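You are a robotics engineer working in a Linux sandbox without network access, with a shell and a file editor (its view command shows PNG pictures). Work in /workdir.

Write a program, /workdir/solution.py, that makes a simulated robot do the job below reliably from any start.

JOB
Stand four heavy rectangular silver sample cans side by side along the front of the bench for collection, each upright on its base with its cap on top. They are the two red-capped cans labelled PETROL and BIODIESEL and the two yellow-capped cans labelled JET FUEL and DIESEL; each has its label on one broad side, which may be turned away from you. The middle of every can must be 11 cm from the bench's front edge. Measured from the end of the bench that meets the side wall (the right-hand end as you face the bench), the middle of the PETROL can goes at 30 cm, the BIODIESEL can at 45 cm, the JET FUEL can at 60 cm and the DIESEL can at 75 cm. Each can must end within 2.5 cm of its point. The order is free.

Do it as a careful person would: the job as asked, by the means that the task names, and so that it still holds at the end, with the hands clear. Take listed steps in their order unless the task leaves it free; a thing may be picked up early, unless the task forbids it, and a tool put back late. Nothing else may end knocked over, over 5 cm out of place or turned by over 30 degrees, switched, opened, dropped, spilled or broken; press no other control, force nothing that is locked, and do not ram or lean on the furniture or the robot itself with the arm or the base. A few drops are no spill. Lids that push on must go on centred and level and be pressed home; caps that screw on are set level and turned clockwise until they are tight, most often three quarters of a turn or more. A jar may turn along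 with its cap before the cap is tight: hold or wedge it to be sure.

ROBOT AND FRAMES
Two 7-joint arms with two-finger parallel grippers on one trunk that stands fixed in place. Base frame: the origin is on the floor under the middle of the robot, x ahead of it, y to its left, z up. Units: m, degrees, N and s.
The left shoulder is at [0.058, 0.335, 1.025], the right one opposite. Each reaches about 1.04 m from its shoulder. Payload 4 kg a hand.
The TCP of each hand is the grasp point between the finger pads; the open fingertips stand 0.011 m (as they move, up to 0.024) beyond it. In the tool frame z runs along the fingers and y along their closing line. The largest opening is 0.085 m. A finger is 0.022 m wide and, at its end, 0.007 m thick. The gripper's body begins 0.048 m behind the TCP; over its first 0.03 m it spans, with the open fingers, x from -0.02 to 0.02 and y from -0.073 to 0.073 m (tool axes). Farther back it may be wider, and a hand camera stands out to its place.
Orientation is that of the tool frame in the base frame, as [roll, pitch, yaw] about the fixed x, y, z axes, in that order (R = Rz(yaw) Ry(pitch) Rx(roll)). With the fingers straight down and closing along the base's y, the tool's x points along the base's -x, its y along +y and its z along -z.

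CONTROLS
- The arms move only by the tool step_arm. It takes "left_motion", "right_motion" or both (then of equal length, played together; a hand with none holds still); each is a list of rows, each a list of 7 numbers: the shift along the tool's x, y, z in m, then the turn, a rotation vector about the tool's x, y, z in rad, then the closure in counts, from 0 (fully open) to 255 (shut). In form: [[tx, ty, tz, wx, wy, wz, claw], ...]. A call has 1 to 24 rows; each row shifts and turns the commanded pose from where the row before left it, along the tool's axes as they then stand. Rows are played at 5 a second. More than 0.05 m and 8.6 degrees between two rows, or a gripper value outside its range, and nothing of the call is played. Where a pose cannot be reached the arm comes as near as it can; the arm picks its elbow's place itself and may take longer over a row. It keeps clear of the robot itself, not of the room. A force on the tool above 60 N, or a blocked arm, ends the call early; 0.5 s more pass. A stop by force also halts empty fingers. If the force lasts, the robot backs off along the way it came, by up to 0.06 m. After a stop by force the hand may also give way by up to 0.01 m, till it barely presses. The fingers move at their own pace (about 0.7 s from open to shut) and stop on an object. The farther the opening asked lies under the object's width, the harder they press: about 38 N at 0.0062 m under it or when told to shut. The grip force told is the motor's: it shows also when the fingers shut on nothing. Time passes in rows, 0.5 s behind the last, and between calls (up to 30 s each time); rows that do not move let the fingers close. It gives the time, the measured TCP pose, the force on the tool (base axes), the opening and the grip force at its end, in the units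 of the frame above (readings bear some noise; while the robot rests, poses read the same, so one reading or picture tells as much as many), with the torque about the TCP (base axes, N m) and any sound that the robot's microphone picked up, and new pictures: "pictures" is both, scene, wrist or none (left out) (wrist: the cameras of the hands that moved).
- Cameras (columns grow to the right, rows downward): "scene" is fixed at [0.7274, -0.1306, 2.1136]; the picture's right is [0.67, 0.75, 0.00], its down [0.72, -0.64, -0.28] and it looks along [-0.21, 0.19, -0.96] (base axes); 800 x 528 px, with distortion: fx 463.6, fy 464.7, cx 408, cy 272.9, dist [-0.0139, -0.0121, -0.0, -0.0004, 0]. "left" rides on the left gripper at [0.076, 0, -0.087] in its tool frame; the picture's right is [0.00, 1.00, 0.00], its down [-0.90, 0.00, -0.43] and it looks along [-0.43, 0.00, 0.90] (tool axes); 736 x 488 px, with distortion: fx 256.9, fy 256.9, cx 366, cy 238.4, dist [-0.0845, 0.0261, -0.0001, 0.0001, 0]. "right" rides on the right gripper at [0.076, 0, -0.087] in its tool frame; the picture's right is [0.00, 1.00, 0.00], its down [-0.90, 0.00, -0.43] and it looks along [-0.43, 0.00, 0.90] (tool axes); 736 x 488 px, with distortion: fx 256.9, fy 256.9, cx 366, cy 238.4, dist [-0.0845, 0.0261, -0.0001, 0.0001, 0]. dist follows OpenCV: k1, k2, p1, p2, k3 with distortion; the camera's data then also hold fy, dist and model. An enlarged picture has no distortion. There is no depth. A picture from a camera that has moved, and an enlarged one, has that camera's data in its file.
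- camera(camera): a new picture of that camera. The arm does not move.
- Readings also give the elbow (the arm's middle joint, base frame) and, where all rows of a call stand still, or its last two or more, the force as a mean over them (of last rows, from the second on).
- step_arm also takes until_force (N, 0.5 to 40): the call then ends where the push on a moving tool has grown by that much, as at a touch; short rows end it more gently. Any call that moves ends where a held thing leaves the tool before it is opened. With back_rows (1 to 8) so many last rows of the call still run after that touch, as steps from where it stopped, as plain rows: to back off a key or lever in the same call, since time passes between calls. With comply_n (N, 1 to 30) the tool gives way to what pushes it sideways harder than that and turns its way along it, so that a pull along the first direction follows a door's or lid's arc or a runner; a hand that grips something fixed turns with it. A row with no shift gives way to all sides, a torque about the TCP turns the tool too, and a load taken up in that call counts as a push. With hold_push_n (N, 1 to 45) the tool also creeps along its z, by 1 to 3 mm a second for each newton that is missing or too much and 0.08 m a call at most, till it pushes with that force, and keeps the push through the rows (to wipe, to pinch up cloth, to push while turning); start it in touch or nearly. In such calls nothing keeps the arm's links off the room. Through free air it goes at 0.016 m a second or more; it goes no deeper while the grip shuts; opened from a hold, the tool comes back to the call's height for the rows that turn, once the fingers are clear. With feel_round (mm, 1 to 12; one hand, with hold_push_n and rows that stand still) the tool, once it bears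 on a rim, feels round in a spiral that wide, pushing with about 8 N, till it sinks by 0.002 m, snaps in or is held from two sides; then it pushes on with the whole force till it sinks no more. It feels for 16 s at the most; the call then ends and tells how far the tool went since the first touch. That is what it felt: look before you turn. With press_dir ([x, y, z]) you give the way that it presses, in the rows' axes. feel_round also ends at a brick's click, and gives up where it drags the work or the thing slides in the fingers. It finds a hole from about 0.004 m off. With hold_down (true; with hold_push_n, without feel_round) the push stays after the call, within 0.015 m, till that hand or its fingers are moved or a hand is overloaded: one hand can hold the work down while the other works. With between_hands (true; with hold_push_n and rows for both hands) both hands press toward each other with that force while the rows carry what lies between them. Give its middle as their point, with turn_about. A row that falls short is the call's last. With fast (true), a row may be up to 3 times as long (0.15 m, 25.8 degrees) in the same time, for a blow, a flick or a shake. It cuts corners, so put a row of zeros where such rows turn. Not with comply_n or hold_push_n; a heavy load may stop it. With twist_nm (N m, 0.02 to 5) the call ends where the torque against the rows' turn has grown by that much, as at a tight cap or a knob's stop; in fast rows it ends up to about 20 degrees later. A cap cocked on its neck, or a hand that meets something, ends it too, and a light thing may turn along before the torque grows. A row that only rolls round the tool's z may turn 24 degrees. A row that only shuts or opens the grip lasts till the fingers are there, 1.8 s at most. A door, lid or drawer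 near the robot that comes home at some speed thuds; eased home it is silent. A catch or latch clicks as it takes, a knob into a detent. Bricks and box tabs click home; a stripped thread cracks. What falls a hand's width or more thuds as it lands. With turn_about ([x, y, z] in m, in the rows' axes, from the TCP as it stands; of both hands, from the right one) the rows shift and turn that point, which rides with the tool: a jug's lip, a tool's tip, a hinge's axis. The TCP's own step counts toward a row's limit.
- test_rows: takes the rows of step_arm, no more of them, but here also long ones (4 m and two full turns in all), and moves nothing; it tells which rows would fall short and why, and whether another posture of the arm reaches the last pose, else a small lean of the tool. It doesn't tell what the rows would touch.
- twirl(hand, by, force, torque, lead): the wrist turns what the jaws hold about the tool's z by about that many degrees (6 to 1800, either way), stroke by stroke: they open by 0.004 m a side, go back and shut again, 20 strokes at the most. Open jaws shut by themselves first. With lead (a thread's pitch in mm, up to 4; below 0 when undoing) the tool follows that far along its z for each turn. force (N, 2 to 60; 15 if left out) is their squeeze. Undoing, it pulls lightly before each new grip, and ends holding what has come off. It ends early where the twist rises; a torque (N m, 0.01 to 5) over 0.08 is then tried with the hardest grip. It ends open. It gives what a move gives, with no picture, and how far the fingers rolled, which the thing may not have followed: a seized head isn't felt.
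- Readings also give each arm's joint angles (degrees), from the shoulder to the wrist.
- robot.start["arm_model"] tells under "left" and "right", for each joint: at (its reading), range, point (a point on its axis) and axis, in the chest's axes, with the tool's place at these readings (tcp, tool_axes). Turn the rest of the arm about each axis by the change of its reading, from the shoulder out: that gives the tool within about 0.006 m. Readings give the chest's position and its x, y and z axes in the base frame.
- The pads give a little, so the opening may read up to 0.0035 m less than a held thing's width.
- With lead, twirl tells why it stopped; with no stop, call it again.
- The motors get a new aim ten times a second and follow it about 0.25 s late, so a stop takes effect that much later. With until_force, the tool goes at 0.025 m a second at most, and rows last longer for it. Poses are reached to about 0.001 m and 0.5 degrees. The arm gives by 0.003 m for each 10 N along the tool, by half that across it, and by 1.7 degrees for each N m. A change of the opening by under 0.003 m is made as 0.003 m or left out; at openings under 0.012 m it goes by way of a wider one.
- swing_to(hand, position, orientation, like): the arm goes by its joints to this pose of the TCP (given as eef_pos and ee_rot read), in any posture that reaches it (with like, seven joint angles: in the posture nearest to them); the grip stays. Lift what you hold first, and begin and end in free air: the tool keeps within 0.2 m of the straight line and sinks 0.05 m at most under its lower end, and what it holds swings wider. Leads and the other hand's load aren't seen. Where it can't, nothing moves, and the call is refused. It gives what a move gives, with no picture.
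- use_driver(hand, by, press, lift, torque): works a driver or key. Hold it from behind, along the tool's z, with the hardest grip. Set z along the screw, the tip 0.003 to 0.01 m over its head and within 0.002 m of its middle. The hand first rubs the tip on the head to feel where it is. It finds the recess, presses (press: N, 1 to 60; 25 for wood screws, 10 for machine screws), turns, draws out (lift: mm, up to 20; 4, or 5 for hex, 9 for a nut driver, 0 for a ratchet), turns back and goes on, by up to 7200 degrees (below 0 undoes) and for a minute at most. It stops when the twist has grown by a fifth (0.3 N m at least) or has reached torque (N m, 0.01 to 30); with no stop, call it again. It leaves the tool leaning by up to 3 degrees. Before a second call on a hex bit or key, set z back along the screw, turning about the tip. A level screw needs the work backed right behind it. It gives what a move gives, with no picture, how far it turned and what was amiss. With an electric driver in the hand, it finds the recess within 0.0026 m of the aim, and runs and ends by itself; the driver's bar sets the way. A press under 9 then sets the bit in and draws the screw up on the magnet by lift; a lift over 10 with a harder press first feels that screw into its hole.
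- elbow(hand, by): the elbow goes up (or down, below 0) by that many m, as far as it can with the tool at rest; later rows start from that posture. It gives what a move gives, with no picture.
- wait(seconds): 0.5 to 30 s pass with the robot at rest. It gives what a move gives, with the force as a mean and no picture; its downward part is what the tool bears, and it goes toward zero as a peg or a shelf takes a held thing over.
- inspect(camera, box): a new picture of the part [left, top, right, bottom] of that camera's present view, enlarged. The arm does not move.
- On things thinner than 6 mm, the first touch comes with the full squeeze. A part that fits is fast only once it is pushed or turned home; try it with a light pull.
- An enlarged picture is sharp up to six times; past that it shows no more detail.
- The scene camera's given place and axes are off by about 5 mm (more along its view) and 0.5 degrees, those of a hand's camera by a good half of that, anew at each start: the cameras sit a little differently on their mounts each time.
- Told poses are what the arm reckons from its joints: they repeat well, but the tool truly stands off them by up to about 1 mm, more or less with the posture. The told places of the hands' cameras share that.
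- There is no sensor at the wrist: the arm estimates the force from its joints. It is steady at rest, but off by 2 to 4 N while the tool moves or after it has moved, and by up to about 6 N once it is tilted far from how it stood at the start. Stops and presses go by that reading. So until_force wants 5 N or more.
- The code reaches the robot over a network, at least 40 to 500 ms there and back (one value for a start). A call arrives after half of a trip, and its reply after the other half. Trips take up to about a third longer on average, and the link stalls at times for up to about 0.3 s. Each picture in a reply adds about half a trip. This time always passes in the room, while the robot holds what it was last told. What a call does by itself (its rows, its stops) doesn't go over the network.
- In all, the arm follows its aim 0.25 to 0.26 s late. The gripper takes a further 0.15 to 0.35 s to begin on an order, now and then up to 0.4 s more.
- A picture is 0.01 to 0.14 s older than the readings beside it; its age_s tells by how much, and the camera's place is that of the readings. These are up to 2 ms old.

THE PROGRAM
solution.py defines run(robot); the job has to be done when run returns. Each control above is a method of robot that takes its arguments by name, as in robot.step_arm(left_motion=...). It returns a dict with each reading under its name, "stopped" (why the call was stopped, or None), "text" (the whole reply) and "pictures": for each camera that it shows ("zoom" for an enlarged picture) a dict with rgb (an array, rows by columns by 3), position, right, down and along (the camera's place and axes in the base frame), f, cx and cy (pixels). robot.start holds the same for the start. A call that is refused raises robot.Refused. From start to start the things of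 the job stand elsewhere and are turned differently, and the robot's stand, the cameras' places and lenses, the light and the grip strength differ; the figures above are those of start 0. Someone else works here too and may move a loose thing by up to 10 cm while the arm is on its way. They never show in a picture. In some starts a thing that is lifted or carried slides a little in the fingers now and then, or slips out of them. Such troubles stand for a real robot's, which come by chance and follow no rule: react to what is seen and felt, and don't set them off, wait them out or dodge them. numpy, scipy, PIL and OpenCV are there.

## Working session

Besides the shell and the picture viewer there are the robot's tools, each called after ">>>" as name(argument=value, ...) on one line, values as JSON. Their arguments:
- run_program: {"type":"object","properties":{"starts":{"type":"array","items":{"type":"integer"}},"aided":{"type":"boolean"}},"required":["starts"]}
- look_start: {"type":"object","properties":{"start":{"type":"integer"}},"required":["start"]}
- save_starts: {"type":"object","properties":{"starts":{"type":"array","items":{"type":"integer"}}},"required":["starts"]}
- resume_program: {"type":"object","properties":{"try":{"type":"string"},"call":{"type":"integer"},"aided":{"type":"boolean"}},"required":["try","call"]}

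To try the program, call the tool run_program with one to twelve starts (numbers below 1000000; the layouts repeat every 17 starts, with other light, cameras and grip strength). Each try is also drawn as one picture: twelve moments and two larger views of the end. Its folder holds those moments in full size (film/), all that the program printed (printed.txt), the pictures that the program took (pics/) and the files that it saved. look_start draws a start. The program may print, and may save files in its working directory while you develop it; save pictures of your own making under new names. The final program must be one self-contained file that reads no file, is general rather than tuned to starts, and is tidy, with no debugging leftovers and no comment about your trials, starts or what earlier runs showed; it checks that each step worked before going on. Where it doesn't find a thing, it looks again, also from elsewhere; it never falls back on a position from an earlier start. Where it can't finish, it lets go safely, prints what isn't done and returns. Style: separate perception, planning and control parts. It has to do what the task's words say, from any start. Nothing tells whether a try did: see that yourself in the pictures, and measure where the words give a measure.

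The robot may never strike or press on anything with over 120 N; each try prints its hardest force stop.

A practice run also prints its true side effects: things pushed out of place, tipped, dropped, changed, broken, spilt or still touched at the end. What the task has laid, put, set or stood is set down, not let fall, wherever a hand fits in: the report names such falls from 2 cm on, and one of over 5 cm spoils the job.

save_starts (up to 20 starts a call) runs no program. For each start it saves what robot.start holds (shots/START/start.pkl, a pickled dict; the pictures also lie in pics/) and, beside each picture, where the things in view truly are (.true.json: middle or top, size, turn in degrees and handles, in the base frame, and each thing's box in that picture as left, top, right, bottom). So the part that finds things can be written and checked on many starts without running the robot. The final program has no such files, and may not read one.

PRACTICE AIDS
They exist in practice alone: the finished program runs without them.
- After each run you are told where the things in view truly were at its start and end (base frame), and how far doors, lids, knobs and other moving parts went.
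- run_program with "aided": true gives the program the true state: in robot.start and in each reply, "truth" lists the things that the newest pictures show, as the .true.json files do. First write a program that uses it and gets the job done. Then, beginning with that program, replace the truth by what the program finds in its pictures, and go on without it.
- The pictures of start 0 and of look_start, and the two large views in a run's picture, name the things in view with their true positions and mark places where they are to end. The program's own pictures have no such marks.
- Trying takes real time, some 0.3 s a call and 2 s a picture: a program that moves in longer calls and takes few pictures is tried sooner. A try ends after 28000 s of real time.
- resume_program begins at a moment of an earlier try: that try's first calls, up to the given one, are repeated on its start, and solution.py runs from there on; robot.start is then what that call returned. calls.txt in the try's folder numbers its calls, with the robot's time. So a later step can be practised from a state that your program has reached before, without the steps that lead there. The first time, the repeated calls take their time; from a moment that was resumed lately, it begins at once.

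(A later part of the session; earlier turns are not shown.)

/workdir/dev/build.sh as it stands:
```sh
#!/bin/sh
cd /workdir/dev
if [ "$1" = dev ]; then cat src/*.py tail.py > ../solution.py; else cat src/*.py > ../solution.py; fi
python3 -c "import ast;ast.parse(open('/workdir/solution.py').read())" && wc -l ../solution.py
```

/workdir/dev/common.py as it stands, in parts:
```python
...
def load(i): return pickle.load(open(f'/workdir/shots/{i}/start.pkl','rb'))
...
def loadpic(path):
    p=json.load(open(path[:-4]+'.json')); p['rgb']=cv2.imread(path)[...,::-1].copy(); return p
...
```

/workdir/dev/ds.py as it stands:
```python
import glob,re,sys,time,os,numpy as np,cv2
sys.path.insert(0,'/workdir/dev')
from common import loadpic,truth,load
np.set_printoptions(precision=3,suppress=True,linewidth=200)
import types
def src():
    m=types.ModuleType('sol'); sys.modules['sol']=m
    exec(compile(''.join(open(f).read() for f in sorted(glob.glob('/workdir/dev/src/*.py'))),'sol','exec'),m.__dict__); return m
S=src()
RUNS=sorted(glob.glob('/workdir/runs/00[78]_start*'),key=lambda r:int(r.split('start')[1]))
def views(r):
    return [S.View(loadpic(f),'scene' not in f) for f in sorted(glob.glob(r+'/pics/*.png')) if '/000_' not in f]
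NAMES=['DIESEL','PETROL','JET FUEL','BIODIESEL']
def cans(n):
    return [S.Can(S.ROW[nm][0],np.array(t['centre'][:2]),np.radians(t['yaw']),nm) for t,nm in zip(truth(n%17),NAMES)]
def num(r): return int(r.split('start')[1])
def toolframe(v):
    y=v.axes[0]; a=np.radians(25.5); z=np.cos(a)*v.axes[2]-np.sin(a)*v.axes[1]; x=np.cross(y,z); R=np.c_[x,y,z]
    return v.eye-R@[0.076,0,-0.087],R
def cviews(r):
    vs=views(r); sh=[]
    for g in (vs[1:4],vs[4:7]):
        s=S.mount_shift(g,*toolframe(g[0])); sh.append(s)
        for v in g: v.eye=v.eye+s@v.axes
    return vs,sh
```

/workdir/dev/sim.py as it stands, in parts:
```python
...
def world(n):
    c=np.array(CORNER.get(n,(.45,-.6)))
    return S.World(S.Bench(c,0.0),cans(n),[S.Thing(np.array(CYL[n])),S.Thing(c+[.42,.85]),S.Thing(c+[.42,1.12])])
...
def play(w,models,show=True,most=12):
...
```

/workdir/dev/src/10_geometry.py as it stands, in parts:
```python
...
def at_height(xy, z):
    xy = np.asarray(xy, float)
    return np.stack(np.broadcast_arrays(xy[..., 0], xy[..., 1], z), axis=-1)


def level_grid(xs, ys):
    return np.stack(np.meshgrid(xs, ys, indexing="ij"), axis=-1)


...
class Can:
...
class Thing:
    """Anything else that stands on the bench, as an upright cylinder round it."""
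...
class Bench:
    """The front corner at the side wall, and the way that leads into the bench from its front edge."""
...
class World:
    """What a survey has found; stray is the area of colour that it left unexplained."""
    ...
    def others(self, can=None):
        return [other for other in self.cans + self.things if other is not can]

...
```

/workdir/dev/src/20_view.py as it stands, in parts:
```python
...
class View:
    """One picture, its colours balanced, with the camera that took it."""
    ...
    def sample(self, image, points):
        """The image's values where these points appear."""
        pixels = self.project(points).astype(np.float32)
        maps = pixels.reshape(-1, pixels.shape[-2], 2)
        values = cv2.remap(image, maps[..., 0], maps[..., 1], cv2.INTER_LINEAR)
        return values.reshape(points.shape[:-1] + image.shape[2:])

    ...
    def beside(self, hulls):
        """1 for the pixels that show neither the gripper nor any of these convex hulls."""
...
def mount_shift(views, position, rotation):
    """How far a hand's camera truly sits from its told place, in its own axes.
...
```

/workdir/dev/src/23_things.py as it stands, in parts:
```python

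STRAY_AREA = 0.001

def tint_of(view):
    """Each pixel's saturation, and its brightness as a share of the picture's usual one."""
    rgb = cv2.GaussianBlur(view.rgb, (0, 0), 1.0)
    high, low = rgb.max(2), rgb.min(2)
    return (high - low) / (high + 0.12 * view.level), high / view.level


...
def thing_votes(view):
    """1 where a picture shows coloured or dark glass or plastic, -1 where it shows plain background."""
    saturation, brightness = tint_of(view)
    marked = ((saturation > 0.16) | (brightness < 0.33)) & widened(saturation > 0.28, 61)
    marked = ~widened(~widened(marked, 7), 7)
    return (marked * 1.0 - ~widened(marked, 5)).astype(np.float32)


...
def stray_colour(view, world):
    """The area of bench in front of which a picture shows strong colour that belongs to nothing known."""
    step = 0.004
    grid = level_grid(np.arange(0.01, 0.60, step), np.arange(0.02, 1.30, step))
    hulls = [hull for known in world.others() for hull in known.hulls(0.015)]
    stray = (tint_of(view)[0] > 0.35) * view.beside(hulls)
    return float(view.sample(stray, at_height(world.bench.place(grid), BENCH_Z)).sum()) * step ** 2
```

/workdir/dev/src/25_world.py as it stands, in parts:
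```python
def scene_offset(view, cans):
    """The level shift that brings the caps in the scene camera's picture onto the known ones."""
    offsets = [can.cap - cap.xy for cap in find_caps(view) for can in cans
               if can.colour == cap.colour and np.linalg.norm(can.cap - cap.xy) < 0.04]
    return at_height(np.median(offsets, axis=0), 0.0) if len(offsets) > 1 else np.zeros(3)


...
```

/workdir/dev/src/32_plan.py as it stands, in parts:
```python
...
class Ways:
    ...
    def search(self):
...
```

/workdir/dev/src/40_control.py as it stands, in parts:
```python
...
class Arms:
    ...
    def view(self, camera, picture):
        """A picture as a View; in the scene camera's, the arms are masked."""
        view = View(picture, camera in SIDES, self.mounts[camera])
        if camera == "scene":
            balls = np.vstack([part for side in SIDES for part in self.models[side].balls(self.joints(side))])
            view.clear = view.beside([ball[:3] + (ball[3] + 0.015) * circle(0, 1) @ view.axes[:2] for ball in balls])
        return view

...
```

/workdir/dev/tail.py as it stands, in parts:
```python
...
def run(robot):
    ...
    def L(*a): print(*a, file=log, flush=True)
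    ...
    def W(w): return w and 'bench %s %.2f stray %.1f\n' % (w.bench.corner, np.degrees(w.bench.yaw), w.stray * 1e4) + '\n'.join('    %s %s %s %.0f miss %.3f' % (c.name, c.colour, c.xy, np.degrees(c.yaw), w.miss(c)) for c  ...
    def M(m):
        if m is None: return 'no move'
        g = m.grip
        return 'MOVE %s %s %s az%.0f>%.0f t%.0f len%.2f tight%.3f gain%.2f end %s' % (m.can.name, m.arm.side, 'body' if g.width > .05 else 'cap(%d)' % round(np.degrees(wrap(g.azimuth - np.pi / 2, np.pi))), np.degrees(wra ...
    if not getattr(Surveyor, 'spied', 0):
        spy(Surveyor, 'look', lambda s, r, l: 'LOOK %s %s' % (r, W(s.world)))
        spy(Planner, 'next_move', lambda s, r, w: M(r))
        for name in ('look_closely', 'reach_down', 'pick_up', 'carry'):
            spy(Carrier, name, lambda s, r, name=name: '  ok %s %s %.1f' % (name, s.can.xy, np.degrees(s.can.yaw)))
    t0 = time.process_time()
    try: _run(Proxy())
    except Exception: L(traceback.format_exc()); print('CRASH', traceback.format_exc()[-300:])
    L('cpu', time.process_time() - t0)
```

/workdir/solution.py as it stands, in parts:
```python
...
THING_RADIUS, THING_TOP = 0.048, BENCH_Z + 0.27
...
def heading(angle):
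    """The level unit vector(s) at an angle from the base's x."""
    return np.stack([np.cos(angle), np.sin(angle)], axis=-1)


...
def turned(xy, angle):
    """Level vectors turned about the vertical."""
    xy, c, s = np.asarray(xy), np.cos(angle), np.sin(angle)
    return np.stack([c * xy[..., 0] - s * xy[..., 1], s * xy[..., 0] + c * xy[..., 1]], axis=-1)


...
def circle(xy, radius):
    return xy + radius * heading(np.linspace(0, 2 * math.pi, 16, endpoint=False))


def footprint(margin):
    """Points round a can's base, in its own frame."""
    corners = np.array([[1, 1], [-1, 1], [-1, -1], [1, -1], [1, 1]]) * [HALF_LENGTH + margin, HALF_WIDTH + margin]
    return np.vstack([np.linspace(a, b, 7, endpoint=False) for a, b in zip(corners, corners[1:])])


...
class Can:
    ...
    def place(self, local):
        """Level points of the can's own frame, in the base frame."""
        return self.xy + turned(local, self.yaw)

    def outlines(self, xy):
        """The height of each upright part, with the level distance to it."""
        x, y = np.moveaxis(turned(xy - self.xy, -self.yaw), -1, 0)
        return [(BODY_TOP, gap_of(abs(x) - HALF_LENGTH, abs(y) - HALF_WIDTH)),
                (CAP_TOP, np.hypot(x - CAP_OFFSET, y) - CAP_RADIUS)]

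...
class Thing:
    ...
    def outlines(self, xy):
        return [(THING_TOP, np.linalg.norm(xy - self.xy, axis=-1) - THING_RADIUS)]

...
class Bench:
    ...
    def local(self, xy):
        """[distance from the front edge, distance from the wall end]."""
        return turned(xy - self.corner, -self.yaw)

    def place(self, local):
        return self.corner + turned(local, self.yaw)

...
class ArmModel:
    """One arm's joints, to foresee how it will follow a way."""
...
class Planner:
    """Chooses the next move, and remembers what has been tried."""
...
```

View /workdir/dev/o.png

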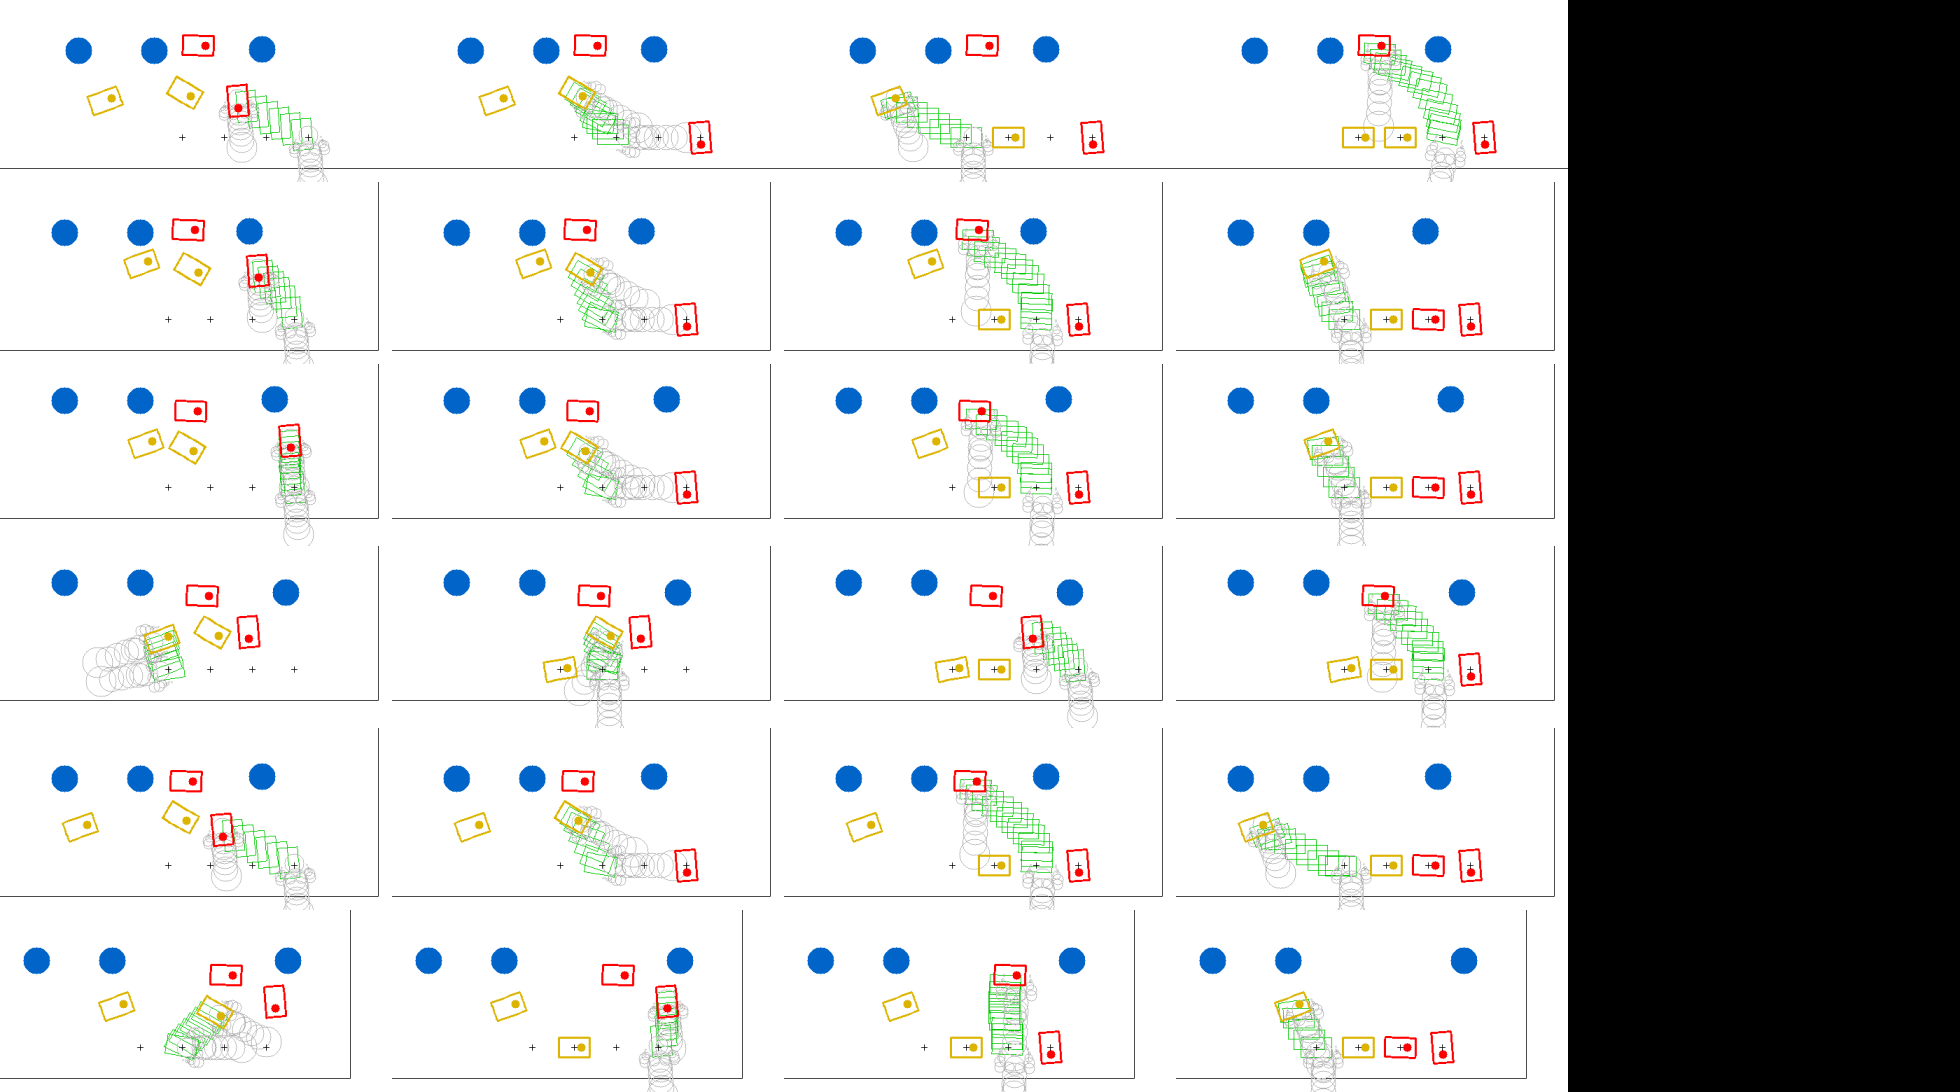

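```bash
cd /workdir/dev; cat > stress.py <<'EOF'
from sim import *
def free(w,c,xy,yaw,gap=0.012):
    pts=xy+S.turned(S.footprint(0),yaw); loc=w.bench.local(pts)
    return min(g.min() for g in w.outlines(pts,c).values())>gap and loc[:,0].min()>-0.01 and xy[0]<0.9
for seed in range(int(sys.argv[1]),int(sys.argv[2])):
    rng=np.random.default_rng(seed); n=seed%17; w=world(n); st=load(n); models={s:S.ArmModel(st,s) for s in S.SIDES}
    mode=seed%3
    if mode==2:
        for c in w.cans:
            for _ in range(50):
                y=rng.uniform(-np.pi,np.pi)
                if free(w,c,c.xy,y): c.yaw=y; break
    else:
        k=rng.integers(0,5)
        if mode==1 and k: play(w,models,False,k)
    c=w.cans[rng.integers(4)]
    for _ in range(200):
        xy=c.xy+rng.uniform(0.04,0.10)*S.heading(rng.uniform(0,6.28)); y=c.yaw+rng.uniform(-.5,.5)
        if free(w,c,xy,y): c.xy,c.yaw=xy,y; break
    t0=time.time(); k,ims=play(w,models,False)
    print(seed,'layout',n,'mode',mode,'moves',k,'%.0fs'%(time.time()-t0),flush=True)
    if k<0 or k>5: cv2.imwrite('st_%d.png'%seed,np.vstack([np.hstack((ims+[ims[0]*0]*12)[i:i+3]) for i in range(0,min(len(ims),12),3)]))
EOF
nohup python3 stress.py 0 90 > stress.log 2>&1 &
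cp tail.py tail_plain.py
python3 - <<'EOF'
s=open('/workdir/dev/tail.py').read()
s=s.replace("    t0 = time.process_time()","""    rng = np.random.default_rng(int(abs(robot.start['pictures']['scene']['position'][0]) * 1e4))
    when, count, plan = rng.integers(0, 4), [0], Planner.next_move
    def stale(s, w):
        if count[0] == when:
            m = plan(s, w); kind = rng.choice(['target', 'target', 'can', 'thing'])
            o = m.can if kind == 'target' else rng.choice([c for c in w.cans if c is not m.can]) if kind == 'can' else min(w.things, key=lambda t: np.linalg.norm(t.xy - m.can.xy))
            for _ in range(200):
                d = rng.uniform(0.025, 0.10) * heading(rng.uniform(0, 6.28))
                pts = (o.place(footprint(0)) if kind != 'thing' else circle(o.xy, THING_RADIUS)) + d
                if min(g.min() for g in w.outlines(pts, o).values()) > 0.012 and w.bench.local(pts)[:, 0].min() > 0:
                    o.xy = o.xy + d; L('STALE', kind, o if kind != 'thing' else o.xy, d); print('stale', kind, d); break
        count[0] += 1
        return plan(s, w)
    Planner.next_move = stale
    t0 = time.process_time()""")
s=s.replace("('look_closely',","('approach', 'look_closely',")
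open('/workdir/dev/tail_stale.py','w').write(s)
EOF
cat src/*.py tail_stale.py > ../solution.py
```

```text
(no output)
```

>>> run_program(starts=[66,83,67,68,69,70,71,72,73,74,75,76], aided=true)

```text
start 66: the program ran to its end; ended at 379 s after 139 calls; force stops 0; side effects: none; picture: runs/014_start66/film.png
truly, at the start (base frame, m): sample can middle [0.691, 0.376, 1.092], turned -70.0 degrees; sample can middle [0.691, -0.099, 1.092], turned -175.0 degrees; sample can middle [0.72, 0.091, 1.092], turned -120.0 degrees; sample can middle [0.889, 0.043, 1.092], turned -92.0 degrees
truly, at the end (base frame, m): sample can middle [0.561, 0.1, 1.092], turned -90.0 degrees; sample can middle [0.561, -0.349, 1.092], turned -175.0 degrees; sample can middle [0.561, -0.049, 1.092], turned -90.0 degrees; sample can middle [0.563, -0.2, 1.092], turned -102.0 degrees
PETROL: the can did not come up
JET FUEL: the can no longer hangs free in the fingers
DIESEL: the can no longer hangs free in the fingers
DIESEL: the can no longer hangs free in the fingers
stale thing [ 0.019 -0.048]
All four cans stand on their points.

start 83: the program ran to its end; ended at 309 s after 105 calls; force stops 0; side effects: none; picture: runs/014_start83/film.png
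truly, at the start (base frame, m): sample can middle [0.691, 0.376, 1.092], turned -70.0 degrees; sample can middle [0.691, -0.099, 1.092], turned -175.0 degrees; sample can middle [0.72, 0.091, 1.092], turned -120.0 degrees; sample can middle [0.889, 0.043, 1.092], turned -92.0 degrees
truly, at the end (base frame, m): sample can middle [0.561, 0.106, 1.092], turned -90.0 degrees; sample can middle [0.559, -0.353, 1.092], turned -175.0 degrees; sample can middle [0.561, -0.05, 1.092], turned -90.0 degrees; sample can middle [0.561, -0.203, 1.092], turned -102.0 degrees
stale thing [ 0.0301 -0.0283]
All four cans stand on their points.

start 67: the program ran to its end; ended at 307 s after 101 calls; force stops 0; side effects: none; picture: runs/014_start67/film.png
truly, at the start (base frame, m): sample can middle [0.759, 0.245, 1.092], turned -70.0 degrees; sample can middle [0.734, -0.17, 1.092], turned -175.0 degrees; sample can middle [0.74, 0.064, 1.092], turned -120.0 degrees; sample can middle [0.88, 0.079, 1.092], turned -92.0 degrees
truly, at the end (base frame, m): sample can middle [0.561, 0.144, 1.092], turned -90.0 degrees; sample can middle [0.561, -0.305, 1.092], turned -175.0 degrees; sample can middle [0.561, -0.004, 1.092], turned -90.0 degrees; sample can middle [0.562, -0.156, 1.092], turned -92.0 degrees
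stale thing [0.0594 0.0486]
All four cans stand on their points.

start 68: the program ran to its end; ended at 352 s after 127 calls; force stops 0; side effects: none; picture: runs/014_start68/film.png
truly, at the start (base frame, m): sample can middle [0.706, 0.334, 1.092], turned -70.0 degrees; sample can middle [0.724, -0.231, 1.092], turned -175.0 degrees; sample can middle [0.686, -0.017, 1.092], turned -120.0 degrees; sample can middle [0.819, -0.056, 1.092], turned -92.0 degrees
truly, at the end (base frame, m): sample can middle [0.56, 0.25, 1.092], turned -95.0 degrees; sample can middle [0.561, -0.199, 1.092], turned -175.0 degrees; sample can middle [0.562, 0.099, 1.092], turned -89.0 degrees; sample can middle [0.56, -0.049, 1.092], turned -92.0 degrees
stale target [0.0212 0.0813]
PETROL: something on the bench has moved
JET FUEL: the can no longer hangs free in the fingers
DIESEL: the can no longer hangs free in the fingers
DIESEL: a hand fell short of its way
All four cans stand on their points.

start 69: the program ran to its end; ended at 330 s after 106 calls; force stops 0; side effects: none; picture: runs/014_start69/film.png
truly, at the start (base frame, m): sample can middle [0.673, 0.307, 1.092], turned -70.0 degrees; sample can middle [0.704, -0.166, 1.092], turned -175.0 degrees; sample can middle [0.663, -0.002, 1.092], turned -120.0 degrees; sample can middle [0.787, 0.025, 1.092], turned -92.0 degrees
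truly, at the end (base frame, m): sample can middle [0.608, 0.196, 1.092], turned -91.0 degrees; sample can middle [0.609, -0.251, 1.092], turned -175.0 degrees; sample can middle [0.608, 0.049, 1.092], turned -90.0 degrees; sample can middle [0.61, -0.105, 1.092], turned -91.0 degrees
stale target [-0.057 -0.054]
JET FUEL: something on the bench has moved
All four cans stand on their points.

start 70: the program ran to its end; ended at 334 s after 110 calls; force stops 0; side effects: none; picture: runs/014_start70/film.png
truly, at the start (base frame, m): sample can middle [0.694, 0.163, 1.092], turned -70.0 degrees; sample can middle [0.711, -0.288, 1.092], turned -175.0 degrees; sample can middle [0.687, -0.063, 1.092], turned -120.0 degrees; sample can middle [0.826, -0.077, 1.092], turned -92.0 degrees
truly, at the end (base frame, m): sample can middle [0.555, 0.149, 1.092], turned -80.0 degrees; sample can middle [0.56, -0.302, 1.092], turned -175.0 degrees; sample can middle [0.557, 0.003, 1.092], turned -90.0 degrees; sample can middle [0.56, -0.151, 1.092], turned -92.0 degrees
stale can [ 0.0353 -0.0295]
JET FUEL: something on the bench has moved
All four cans stand on their points.

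start 71: the program ran to its end; ended at 367 s after 127 calls; force stops 0; side effects: none; picture: runs/014_start71/film.png
truly, at the start (base frame, m): sample can middle [0.704, 0.368, 1.092], turned -70.0 degrees; sample can middle [0.727, -0.195, 1.092], turned -175.0 degrees; sample can middle [0.721, 0.048, 1.092], turned -120.0 degrees; sample can middle [0.856, 0.062, 1.092], turned -92.0 degrees
truly, at the end (base frame, m): sample can middle [0.56, 0.147, 1.092], turned -91.0 degrees; sample can middle [0.562, -0.304, 1.092], turned -175.0 degrees; sample can middle [0.561, -0.003, 1.092], turned -90.0 degrees; sample can middle [0.563, -0.152, 1.092], turned -92.0 degrees
stale target [-0.0357  0.0384]
PETROL: something on the bench has moved
PETROL: the can did not come up
PETROL: the can did not come up
All four cans stand on their points.

start 72: the program ran to its end; ended at 328 s after 108 calls; force stops 0; side effects: none; picture: runs/014_start72/film.png
truly, at the start (base frame, m): sample can middle [0.557, 0.322, 1.092], turned -70.0 degrees; sample can middle [0.554, -0.218, 1.092], turned -175.0 degrees; sample can middle [0.577, -0.033, 1.092], turned -120.0 degrees; sample can middle [0.711, -0.052, 1.092], turned -92.0 degrees; measuring cylinder middle [0.703, -0.271, 1.12], turned -82.0 degrees
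truly, at the end (base frame, m): sample can middle [0.56, 0.151, 1.092], turned -90.0 degrees; sample can middle [0.556, -0.298, 1.092], turned -175.0 degrees; sample can middle [0.558, 0.001, 1.092], turned -90.0 degrees; sample can middle [0.557, -0.148, 1.092], turned -92.0 degrees; measuring cylinder middle [0.703, -0.271, 1.12], turned -82.0 degrees
stale can [ 0.0395 -0.0147]
JET FUEL: something on the bench has moved
All four cans stand on their points.

start 73: the program ran to its end; ended at 413 s after 159 calls; force stops 0; side effects: none; picture: runs/014_start73/film.png
truly, at the start (base frame, m): sample can middle [0.7, 0.237, 1.092], turned -70.0 degrees; sample can middle [0.704, -0.139, 1.092], turned -175.0 degrees; sample can middle [0.651, -0.012, 1.092], turned -120.0 degrees; sample can middle [0.814, 0.021, 1.092], turned -92.0 degrees
truly, at the end (base frame, m): sample can middle [0.561, 0.256, 1.092], turned -90.0 degrees; sample can middle [0.56, -0.201, 1.092], turned -175.0 degrees; sample can middle [0.561, 0.096, 1.092], turned -90.0 degrees; sample can middle [0.559, -0.052, 1.092], turned -91.0 degrees
JET FUEL: the can no longer hangs free in the fingers
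JET FUEL: the can no longer hangs free in the fingers
PETROL: the can did not come up
PETROL: the can no longer hangs free in the fingers
stale can [0.0262 0.0414]
BIODIESEL: something on the bench has moved
DIESEL: the can no longer hangs free in the fingers
All four cans stand on their points.

start 74: the program ran to its end; ended at 310 s after 116 calls; force stops 0; side effects: none; picture: runs/014_start74/film.png
truly, at the start (base frame, m): sample can middle [0.706, 0.144, 1.092], turned -70.0 degrees; sample can middle [0.744, -0.3, 1.092], turned -175.0 degrees; sample can middle [0.714, -0.096, 1.092], turned -120.0 degrees; sample can middle [0.826, -0.088, 1.092], turned -92.0 degrees
truly, at the end (base frame, m): sample can middle [0.562, 0.147, 1.092], turned -80.0 degrees; sample can middle [0.56, -0.303, 1.092], turned -175.0 degrees; sample can middle [0.562, -0.004, 1.092], turned -90.0 degrees; sample can middle [0.561, -0.152, 1.092], turned -90.0 degrees
stale thing [ 0.0375 -0.0646]
BIODIESEL: something on the bench has moved
All four cans stand on their points.

start 75: the program ran to its end; ended at 309 s after 106 calls; force stops 0; side effects: none; picture: runs/014_start75/film.png
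truly, at the start (base frame, m): sample can middle [0.593, 0.274, 1.092], turned -70.0 degrees; sample can middle [0.613, -0.206, 1.092], turned -175.0 degrees; sample can middle [0.57, -0.049, 1.092], turned -120.0 degrees; sample can middle [0.718, -0.095, 1.092], turned -92.0 degrees
truly, at the end (base frame, m): sample can middle [0.559, 0.151, 1.092], turned -91.0 degrees; sample can middle [0.556, -0.299, 1.092], turned -175.0 degrees; sample can middle [0.559, 0.003, 1.092], turned -90.0 degrees; sample can middle [0.559, -0.148, 1.092], turned -92.0 degrees
stale target [-0.0553 -0.0267]
BIODIESEL: something on the bench has moved
All four cans stand on their points.

start 76: the program ran to its end; ended at 308 s after 109 calls; force stops 0; side effects: none; picture: runs/014_start76/film.png
truly, at the start (base frame, m): sample can middle [0.538, 0.316, 1.092], turned -70.0 degrees; sample can middle [0.55, -0.244, 1.092], turned -175.0 degrees; sample can middle [0.492, 0.084, 1.092], turned -120.0 degrees; sample can middle [0.704, 0.113, 1.092], turned -92.0 degrees; measuring cylinder middle [0.697, -0.171, 1.12], turned -82.0 degrees
truly, at the end (base frame, m): sample can middle [0.561, 0.251, 1.092], turned -89.0 degrees; sample can middle [0.56, -0.198, 1.092], turned -175.0 degrees; sample can middle [0.56, 0.102, 1.092], turned -90.0 degrees; sample can middle [0.561, -0.049, 1.092], turned -92.0 degrees; measuring cylinder middle [0.697, -0.171, 1.12], turned -82.0 degrees
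stale target [-0.0297  0.0054]
DIESEL: something on the bench has moved
All four cans stand on their points.
```

```bash
cd /workdir; grep -B24 -A8 "fell short\|!! reach_down\|!! approach.*short" runs/014_start68/log.txt | cut -c1-230 | tail -50; grep -h STALE runs/014*/log.txt; cat dev/stress.log | awk '{print $7}' | sort | uniq -c
```

```text
STALE thing [0.8882 0.1592] [ 0.019 -0.048]
STALE thing [0.9333 0.3058] [0.0594 0.0486]
STALE target JET FUEL [0.0212 0.0813]
STALE target PETROL [-0.057 -0.054]
STALE can JET FUEL [ 0.0353 -0.0295]
STALE target PETROL [-0.0357  0.0384]
STALE can DIESEL [ 0.0395 -0.0147]
STALE can DIESEL [0.0262 0.0414]
STALE thing [ 0.9108 -0.3648] [ 0.0375 -0.0646]
STALE target BIODIESEL [-0.0553 -0.0267]
STALE target DIESEL [-0.0297  0.0054]
STALE thing [0.9038 0.1773] [ 0.0301 -0.0283]
      4 1
      6 2
      6 3
     34 4
```

```bash
cd /workdir; grep -A42 "MOVE DIESEL" runs/014_start68/log.txt | cut -c1-250 | head -60; grep -A14 "MOVE BIODIESEL" runs/014_start66/log.txt | cut -c1-230;  grep -A18 "MOVE BIODIESEL" runs/014_start83/log.txt | tail -11| cut -c1-230
```

```text
MOVE DIESEL left cap(0) az20>-0 t45 len0.17 tight0.030 gain0.87 end [ 0.5604  0.2494 -1.5713]
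  88 258.4 step_arm l rows6 [0.5955, 0.2916, 1.332] [-180.0, -45.4, 20.1] F[-0.3, -0.8, -0.6] w0.0853/0.1 q[1, 8, -23, 62, 33, 75, -41] ['scene', 'left']  
      truth [([0.706, 0.334, 1.092], -70, 0), ([0.561, -0.199, 1.092], -175, 0), ([0.562, 0.099, 1.092], -89, 0), ([0.56, -0.049, 1.092], -92, 0)]
  89 260.7 step_arm l rows3 [0.6512, 0.2873, 1.2612] [-179.8, -44.9, 19.7] F[0.6, -0.4, -0.7] w0.0853/0.2 q[1, 14, -22, 69, 36, 65, -46] ['scene', 'left']  
      truth [([0.706, 0.334, 1.092], -70, 0), ([0.561, -0.199, 1.092], -175, 0), ([0.562, 0.099, 1.092], -89, 0), ([0.56, -0.049, 1.092], -92, 0)]
  ok approach [0.7072 0.3346] -70.0
  ok look_closely [0.707  0.3336] -69.9
  90 265.9 step_arm l rows6 [0.7096, 0.308, 1.1867] [-179.8, -44.9, 20.2] F[0.2, -0.4, -1.8] w0.0853/0.1 q[0, 21, -19, 73, 39, 54, -50] ['scene', 'left']  
      truth [([0.706, 0.334, 1.092], -70, 0), ([0.561, -0.199, 1.092], -175, 0), ([0.562, 0.099, 1.092], -89, 0), ([0.56, -0.049, 1.092], -92, 0)]
  ok reach_down [0.707  0.3336] -69.9
  91 267.3 wait l rows0 [0.7096, 0.308, 1.1869] [-179.9, -44.9, 20.2] F[0.2, -0.4, -1.7] w0.0853/0.1 q[0, 21, -19, 73, 39, 54, -50] []  
  92 269.5 step_arm l rows1 [0.709, 0.3079, 1.1889] [179.9, -45.2, 20.3] F[-1.9, -0.3, 0.9] w0.0341/29.3 q[0, 21, -19, 73, 39, 54, -50] []  
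  93 271.0 step_arm l rows4 [0.7098, 0.3076, 1.2028] [179.4, -45.0, 20.6] F[-0.8, -0.5, -11.7] w0.0341/30.2 q[0, 21, -19, 70, 38, 56, -48] []  
  94 272.0 wait l rows0 [0.7101, 0.3078, 1.2028] [179.4, -45.0, 20.6] F[-0.8, -0.4, -11.6] w0.0341/29.6 q[0, 21, -19, 70, 38, 56, -48] []  
  ok pick_up [0.707  0.3336] -69.9
  95 274.8 step_arm l rows12 [0.6675, 0.2894, 1.2084] [-179.4, -45.9, 10.2] F[-0.1, -0.4, 3.5] w0.0353/0.6 q[-5, 13, -22, 80, 31, 49, -38] ['scene'] stopped in row 5 (left hand): the force on the tool changed by as much as was asked; the c 
      truth [([0.662, 0.318, 1.092], -75, 0), ([0.561, -0.199, 1.092], -175, 0), ([0.562, 0.099, 1.092], -89, 0), ([0.56, -0.049, 1.092], -92, 0)]
  96 275.9 wait l rows0 [0.6674, 0.2872, 1.2096] [-179.8, -45.4, 9.5] F[-4.5, -3.3, 4.6] w0.0071/3.6 q[-6, 13, -23, 80, 30, 49, -36] []  
!! carry Slip('the can no longer hangs free in the fingers')
  97 277.9 step_arm l rows1 [0.6675, 0.2868, 1.2097] [-180.0, -45.7, 9.5] F[-0.9, -0.3, -1.9] w0.0853/0.0 q[-6, 13, -23, 80, 30, 48, -36] []  
  98 279.5 step_arm l rows5 [0.625, 0.2822, 1.2543] [-179.6, -44.9, 9.6] F[0.6, -0.6, -1.2] w0.0853/0.1 q[-6, 8, -24, 77, 26, 56, -33] ['scene', 'left']  
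      truth [([0.662, 0.318, 1.092], -75, 0), ([0.561, -0.199, 1.092], -175, 0), ([0.562, 0.099, 1.092], -89, 0), ([0.56, -0.049, 1.092], -92, 0)]
  99 282.5 step_arm l rows8 [0.4015, 0.3294, 1.3698] [-179.8, -45.1, -0.4] F[0.1, -1.3, -1.7] w0.0853/0.1 q[-8, -20, -3, 78, -5, 77, 4] []  
  100 283.6 swing_to l rows0 [0.4006, 0.33, 1.37] [-179.8, -45.1, -0.3] F[0.7, -0.4, -2.1] w0.0853/0.1 q[0, -20, 0, 78, 0, 77, 0] []  
  101 285.7 step_arm  ['right', 'left']  
  102 288.0 step_arm  ['right', 'left']  
  103 291.4 step_arm  ['right', 'left']  
  104 294.0 step_arm  ['scene']  
LOOK True bench [ 0.4537 -0.5011] 0.25 stray 0.0
    BIODIESEL red [ 0.5604 -0.0493] -92 miss 0.002
    PETROL red [ 0.5616 -0.1987] -175 miss 0.002
    JET FUEL yellow [0.5627 0.0996] -89 miss 0.002
    DIESEL yellow [0.6629 0.3191] -75 miss 0.124
    things [array([ 0.875 , -0.2681]), array([0.8722, 0.6264]), array([0.8499, 0.3574])]
  105 299.6 swing_to l rows0 [0.3994, 0.3299, 1.3707] [-180.0, -45.0, -0.2] F[-0.8, -1.5, -2.4] w0.0853/0.1 q[0, -20, 0, 78, 0, 78, 1] []  
  106 301.2 swing_to r rows0 [0.3996, -0.3301, 1.3698] [179.7, -44.7, 0.1] F[0.7, -1.1, 2.4] w0.0849/0.0 q[0, -20, 0, 77, 0, 78, 0] []  
MOVE DIESEL left cap(0) az15>-5 t35 len0.12 tight0.025 gain0.82 end [ 0.5604  0.2494 -1.659 ]
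  107 303.8 step_arm l rows5 [0.5608, 0.2852, 1.3298] [179.8, -41.8, 15.4] F[-0.5, -1.4, -1.3] w0.0853/0.1 q[-1, 4, -21, 64, 25, 76, -33] ['scene', 'left']  
      truth [([0.662, 0.318, 1.092], -75, 0), ([0.561, -0.199, 1.092], -175, 0), ([0.562, 0.099, 1.092], -89, 0), ([0.56, -0.049, 1.092], -92, 0)]
  108 305.4 step_arm l rows3 [0.6136, 0.2806, 1.2644] [-179.6, -35.2, 14.4] F[-0.3, -1.0, -0.4] w0.0853/0.5 q[0, 13, -20, 62, 24, 76, -33] ['scene', 'left']  
      truth [([0.662, 0.318, 1.092], -75, 0), ([0.561, -0.199, 1.092], -175, 0), ([0.562, 0.099, 1.092], -89, 0), ([0.56, -0.049, 1.092], -92, 0)]
  ok approach [0.6629 0.3191] -75.1
  ok look_closely [0.6631 0.3179] -75.0
  109 310.3 step_arm l rows6 [0.6646, 0.293, 1.1862] [179.9, -34.9, 15.2] F[-1.9, -0.1, 0.1] w0.0853/0.0 q[-1, 19, -18, 69, 25, 63, -35] ['scene', 'left']  
      truth [([0.662, 0.318, 1.092], -75, 0), ([0.561, -0.199, 1.092], -175, 0), ([0.562, 0.099, 1.092], -89, 0), ([0.56, -0.049, 1.092], -92, 0)]
  ok reach_down [0.6631 0.3179] -75.0
  110 311.8 wait l rows0 [0.6644, 0.2928, 1.1866] [179.8, -35.0, 15.2] F[-1.8, -0.1, 0.1] w0.0853/0.0 q[-1, 19, -18, 69, 25, 63, -35] []  
  111 313.9 step_arm l rows1 [0.6638, 0.2922, 1.1899] [179.8, -35.4, 15.2] F[-1.1, 0.0, 4.4] w0.0341/29.9 q[-1, 18, -18, 69, 25, 63, -35] []  
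  112 315.4 step_arm l rows4 [0.6649, 0.2931, 1.2035] [179.3, -35.0, 15.5] F[0.9, -0.3, -9.1] w0.0341/29.4 q[-1, 19, -18, 66, 24, 66, -34] []  
  113 316.4 wait l rows0 [0.6647, 0.2927, 1.2032] [179.4, -35.0, 15.5] F[0.9, -0.2, -10.1] w0.0341/30.0 q[-1, 19, -18, 66, 24, 66, -34] []  
  ok pick_up [0.6631 0.3179] -75.0
  114 322.5 step_arm l rows11 [0.553, 0.2243, 1.2021] [-179.4, -34.7, -5.2] F[-1.6, -1.7, -10.5] w0.0341/30.1 q[-10, 3, -28, 85, 11, 58, -15] ['scene']  
      truth [([0.56, 0.25, 1.104], -95, 0), ([0.561, -0.199, 1.092], -175, 0), ([0.562, 0.099, 1.092], -89, 0), ([0.56, -0.049, 1.092], -92, 0)]
  115 323.6 wait l rows0 [0.5533, 0.2247, 1.2017] [-179.4, -34.7, -5.2] F[-1.5, -1.7, -10.4] w0.0341/29.2 q[-10, 3, -28, 85, 11, 58, -15] []  
  ok carry [0.5603 0.2488] -94.9
  116 324.7 wait l rows0 [0.5533, 0.2247, 1.2018] [-179.4, -34.7, -5.2] F[-1.4, -1.7, -10.3] w0.0341/30.2 q[-10, 3, -28, 85, 11, 58, -15] []  
  117 326.5 step_arm l rows6 [0.5532, 0.2251, 1.1904] [-179.4, -34.8, -5.1] F[-0.2, -1.1, -6.9] w0.0341/30.0 q[-10, 3, -27, 87, 11, 56, -16] [] stopped in row 6 (left hand): the force on the tool changed by as much as was asked; the c 
  118 328.0 step_arm l rows1 [0.5523, 0.2247, 1.1904] [-179.7, -35.0, -5.0] F[-0.5, -1.7, -1.1] w0.0853/0.1 q[-10, 3, -27, 88, 10, 56, -15] []  
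  119 329.8 step_arm l rows6 [0.503, 0.2302, 1.2629] [-179.8, -35.1, -4.9] F[-0.4, -0.3, -1.5] w0.0853/0.1 q[-11, -3, -26, 80, 5, 69, -11] []  
  120 332.3 step_arm l rows6 [0.401, 0.3288, 1.3697] [-179.9, -44.5, -0.5] F[-0.7, -2.1, -1.5] w0.0853/0.0 q[-11, -20, -4, 77, -6, 78, 6] []  
MOVE BIODIESEL right cap(0) az-2>-12 t65 len0.44 tight0.030 gain1.17 end [ 0.5606 -0.1991 -1.7832]
STALE thing [0.8882 0.1592] [ 0.019 -0.048]
MOVE BIODIESEL right cap(0) az-2>-12 t65 len0.44 tight0.012 gain1.13 end [ 0.5606 -0.1991 -1.7832]
  117 313.4 step_arm r rows13 [0.7635, -0.0029, 1.3315] [-179.2, -65.0, -3.0] F[-3.8, -2.6, -1.9] w0.0853/0.1 q[30, 37, -26, 37, 65, 64, -52] ['scene', 'right']  
      truth [([0.561, 0.1, 1.092], -90, 0), ([0.561, -0.349, 1.092], -175, 0), ([0.561, -0.049, 1.092], -90, 0), ([0.889, 0.043, 1.092], -92, 0)]
  118 316.0 step_arm r rows3 [0.817, 0.0215, 1.2587] [179.8, -65.1, -1.8] F[-2.8, -2.6, -1.7] w0.0853/0.1 q[30, 45, -23, 35, 66, 58, -56] ['scene', 'right']  
      truth [([0.561, 0.1, 1.092], -90, 0), ([0.561, -0.349, 1.092], -175, 0), ([0.561, -0.049, 1.092], -90, 0), ([0.889, 0.043, 1.092], -92, 0)]
  ok approach [0.8884 0.0439] -92.2
  ok look_closely [0.8877 0.0433] -91.6
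  119 321.3 step_arm r rows6 [0.878, 0.0187, 1.1822] [179.9, -65.1, -1.4] F[-2.6, -1.3, -1.1] w0.0853/0.0 q[28, 54, -23, 32, 69, 51, -58] ['scene', 'right']  
      truth [([0.561, 0.1, 1.092], -90, 0), ([0.561, -0.349, 1.092], -175, 0), ([0.561, -0.049, 1.092], -90, 0), ([0.889, 0.043, 1.092], -92, 0)]
  ok reach_down [0.8877 0.0433] -91.6
  120 322.8 wait r rows0 [0.8779, 0.0185, 1.1822] [179.9, -65.1, -1.4] F[-2.8, -1.2, -1.4] w0.0853/0.0 q[28, 54, -23, 32, 69, 51, -58] []  
  121 324.4 step_arm r rows1 [0.8772, 0.0183, 1.1844] [179.9, -64.9, -1.3] F[-5.3, -4.3, 1.5] w0.034/22.7 q[28, 54, -23, 32, 69, 51, -57] []  
  122 325.8 step_arm r rows4 [0.8801, 0.02, 1.1856] [178.4, -63.9, 0.0] F[-4.0, -2.3, -8.1] w0.034/23.0 q[28, 55, -24, 27, 67, 54, -52] []  
  123 326.9 wait r rows0 [0.8802, 0.0199, 1.1855] [178.5, -63.8, 0.0] F[-4.2, -2.5, -8.7] w0.034/22.9 q[28, 55, -24, 27, 67, 54, -52] []  
  ok pick_up [0.8877 0.0433] -91.6
      truth [([0.561, 0.106, 1.092], -90, 0), ([0.559, -0.353, 1.092], -175, 0), ([0.561, -0.05, 1.092], -90, 0), ([0.889, 0.043, 1.092], -92, 0)]
  ok reach_down [0.8877 0.0426] -91.9
  84 250.0 wait r rows0 [0.8788, 0.0172, 1.1822] [179.8, -65.2, -1.7] F[-1.4, 1.0, 3.2] w0.0851/0.0 q[28, 54, -23, 32, 69, 51, -58] []  
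  85 251.8 step_arm r rows1 [0.8783, 0.0178, 1.1848] [-179.9, -65.2, -1.9] F[0.1, 3.6, 4.2] w0.0337/38.3 q[28, 54, -23, 32, 69, 51, -58] []  
  86 253.2 step_arm r rows4 [0.881, 0.0179, 1.1865] [178.7, -64.3, -0.6] F[-2.6, 0.8, -5.4] w0.0337/37.7 q[28, 55, -24, 27, 68, 53, -54] []  
  87 254.2 wait r rows0 [0.881, 0.018, 1.1865] [178.6, -64.3, -0.6] F[-2.6, 0.8, -5.4] w0.0337/37.7 q[28, 55, -24, 27, 68, 53, -54] []  
  ok pick_up [0.8877 0.0426] -91.9
  88 256.6 step_arm r rows16 [0.8523, -0.0048, 1.1855] [179.1, -64.7, -1.6] F[-1.2, 0.6, -4.8] w0.0337/37.8 q[26, 47, -21, 44, 70, 49, -64] ['scene'] stopped in row 3 (right hand): the force on the tool changed by as much as was a
      truth [([0.561, 0.106, 1.092], -90, 0), ([0.559, -0.353, 1.092], -175, 0), ([0.561, -0.05, 1.092], -90, 0), ([0.863, 0.019, 1.093], -92, 0)]
  89 257.8 wait r rows0 [0.852, -0.0042, 1.1856] [179.1, -64.8, -1.6] F[-1.3, 0.2, -4.2] w0.0337/37.7 q[26, 47, -21, 44, 70, 49, -65] []  
  90 270.2 step_arm r rows16 [0.6797, -0.2008, 1.1959] [-179.4, -64.7, -13.0] F[-0.4, 1.7, -6.7] w0.0337/37.9 q[17, 14, -14, 96, 77, 42, -92] ['scene']  
```

```bash
cd /workdir/dev; cat > stray.py <<'EOF'
from ds import *
import copy,json,pickle
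def area(view,world,mask,margin):
    step=0.004
    grid=S.level_grid(np.arange(0.01,0.60,step),np.arange(0.02,1.30,step))
    hulls=[h for k in world.others() for h in k.hulls(margin)]
    return float(view.sample(mask*view.beside(hulls),S.at_height(world.bench.place(grid),1.0)).sum())*step**2*1e4
out=[]
for r in sorted(glob.glob('/workdir/runs/014_start*')):
    L=open(r+'/log.txt').read().split('\n'); n=num(r); st=load(n%17); models={s:S.ArmModel(st,s) for s in S.SIDES}
    pics=sorted(glob.glob(r+'/pics/*.png')); groups={}
    for f in pics: groups.setdefault(f.split('/')[-1][:3],[]).append(f)
    keys=[k for k in sorted(groups) if k!='000']; ki=0; world=None; first=False
    both=[groups[k] for k in keys if len(groups[k])==2 and 'scene' not in ''.join(groups[k])][:3]
    sh={}
    for j,side in enumerate(S.SIDES):
        g=[S.View(loadpic(b[j]),True) for b in both][::-1]; sh[side]=S.mount_shift(g,*toolframe(g[0]))
    for i,l in enumerate(L):
        if l.startswith('LOOK'):
            b=[float(x) for x in re.findall(r'-?\d+\.?\d*',l)]
            cs=[]
            for m in L[i+1:i+5]:
                x=[float(x) for x in re.findall(r'-?\d+\.?\d*',m)]; cs.append(S.Can('red' if ' red ' in m else 'yellow',np.array(x[:2]),np.radians(x[2])))
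            world=S.World(S.Bench(np.array(b[:2]),np.radians(b[2])),cs,[S.Thing(t) for t in eval(L[i+5].strip()[7:],{'array':np.array})])
        if l.startswith('MOVE'): first=True; side=l.split(' cap')[0].split(' body')[0].split()[-1]
        if re.search(r"\['(scene|left|right|zoom)",l):
            fs=groups[keys[ki]]; ki+=1
            if first:
                first=False
                q=np.radians(eval(re.search(r'q(\[[^\]]*\])',l).group(1)))
                vs=[]
                for f in fs:
                    if 'scene' in f:
                        v=S.View(loadpic(f),False)
                        balls=np.vstack([p for s in S.SIDES for p in models[s].balls(q if s==side else models[s].home)])
                        v.clear=v.beside([b[:3]+(b[3]+0.015)*S.circle(0,1)@v.axes[:2] for b in balls]); v.eye=v.eye+S.scene_offset(v,world.cans)
                    else: v=S.View(loadpic(f),True,sh[side])
                    vs.append(v)
                res={}
                for name,fn,mg in (('sat',lambda v:(S.tint_of(v)[0]>0.35)*1.0,0.015),('sat28',lambda v:(S.tint_of(v)[0]>0.28)*1.0,0.005),('votes',lambda v:(S.thing_votes(v)>0.5)*1.0,0.015),('votes5',lambda v:(S.thing_votes(v)>0.5)*1.0,0.005)):
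                    M=[fn(v).astype(np.float32) for v in vs]
                    base=[area(v,world,m,mg) for v,m in zip(vs,M)]; mv=[]
                    for k in range(3):
                        for a in (0.5,2.6,4.7):
                            w=copy.deepcopy(world); w.things[k].xy=w.things[k].xy+0.05*S.heading(a)
                            mv.append(max(area(v,w,m,mg) for v,m in zip(vs,M)))
                    res[name]=(base,mv)
                out.append((fs[0][14:],res))
pickle.dump(out,open('stray.pkl','wb'))
for name in out[0][1]:
    B=np.array([o[1][name][0] for o in out]); M=np.array([o[1][name][1] for o in out]).ravel()
    print(name,'base hand',np.sort(B[:,0])[-4:],'scene',np.sort(B[:,1])[-4:],'moved >',{t:round(float((M>t).mean()),2) for t in (1,2,3,5,10)})
EOF
time python3 stray.py; awk '$7<0 || $7>4' stress.log; wc -l stress.log
```

```text
sat base hand [0. 0. 0. 0.] scene [0. 0. 0. 0.] moved > {1: 0.42, 2: 0.36, 3: 0.33, 5: 0.26, 10: 0.13}
sat28 base hand [0. 0. 0. 0.] scene [0. 0. 0. 0.] moved > {1: 0.68, 2: 0.6, 3: 0.52, 5: 0.45, 10: 0.31}
votes base hand [0. 0. 0. 0.] scene [0. 0. 0. 0.] moved > {1: 0.67, 2: 0.59, 3: 0.55, 5: 0.48, 10: 0.38}
votes5 base hand [0.    0.    0.    0.054] scene [0.58  1.746 2.182 2.82 ] moved > {1: 0.81, 2: 0.79, 3: 0.75, 5: 0.71, 10: 0.56}
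58 stress.log
real	1m6.344s
user	1m4.531s
sys	0m1.206s
```

```bash
cd /workdir/dev; python3 - <<'EOF'
p='src/23_things.py'; s=open(p).read()
s=s.replace("STRAY_AREA = 0.001","STRAY_AREA = 0.0004")
s=s.replace('''    """The area of bench in front of which a picture shows strong colour that belongs to nothing known."""''','''    """The area of bench in front of which a picture shows something coloured that is not known."""''')
s=s.replace('''    hulls = [hull for known in world.others() for hull in known.hulls(0.015)]
    stray = (tint_of(view)[0] > 0.35) * view.beside(hulls)
''','''    hulls = [hull for known in world.others() for hull in known.hulls(0.012)]
    stray = (thing_votes(view) > 0.5) * view.beside(hulls)
''')
open(p,'w').write(s)
for name in ('tail_plain.py','tail_stale.py'):
    s=open(name).read()
    s=s.replace("    t0 = time.process_time()","""    def logged(views, world):
        views = list(views); L('  STRAY', [round(1e4 * stray_colour(v, world), 1) for v in views]); return changed(views, world)
    changed = globals().setdefault('_changed', has_changed); globals()['has_changed'] = logged
    t0 = time.process_time()""",1)
    if 'approach' not in s: s=s.replace("('look_closely',","('approach', 'look_closely',")
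    open(name,'w').write(s)
EOF
cp tail_plain.py tail.py; ./build.sh dev
```

```text
1417 ../solution.py
```

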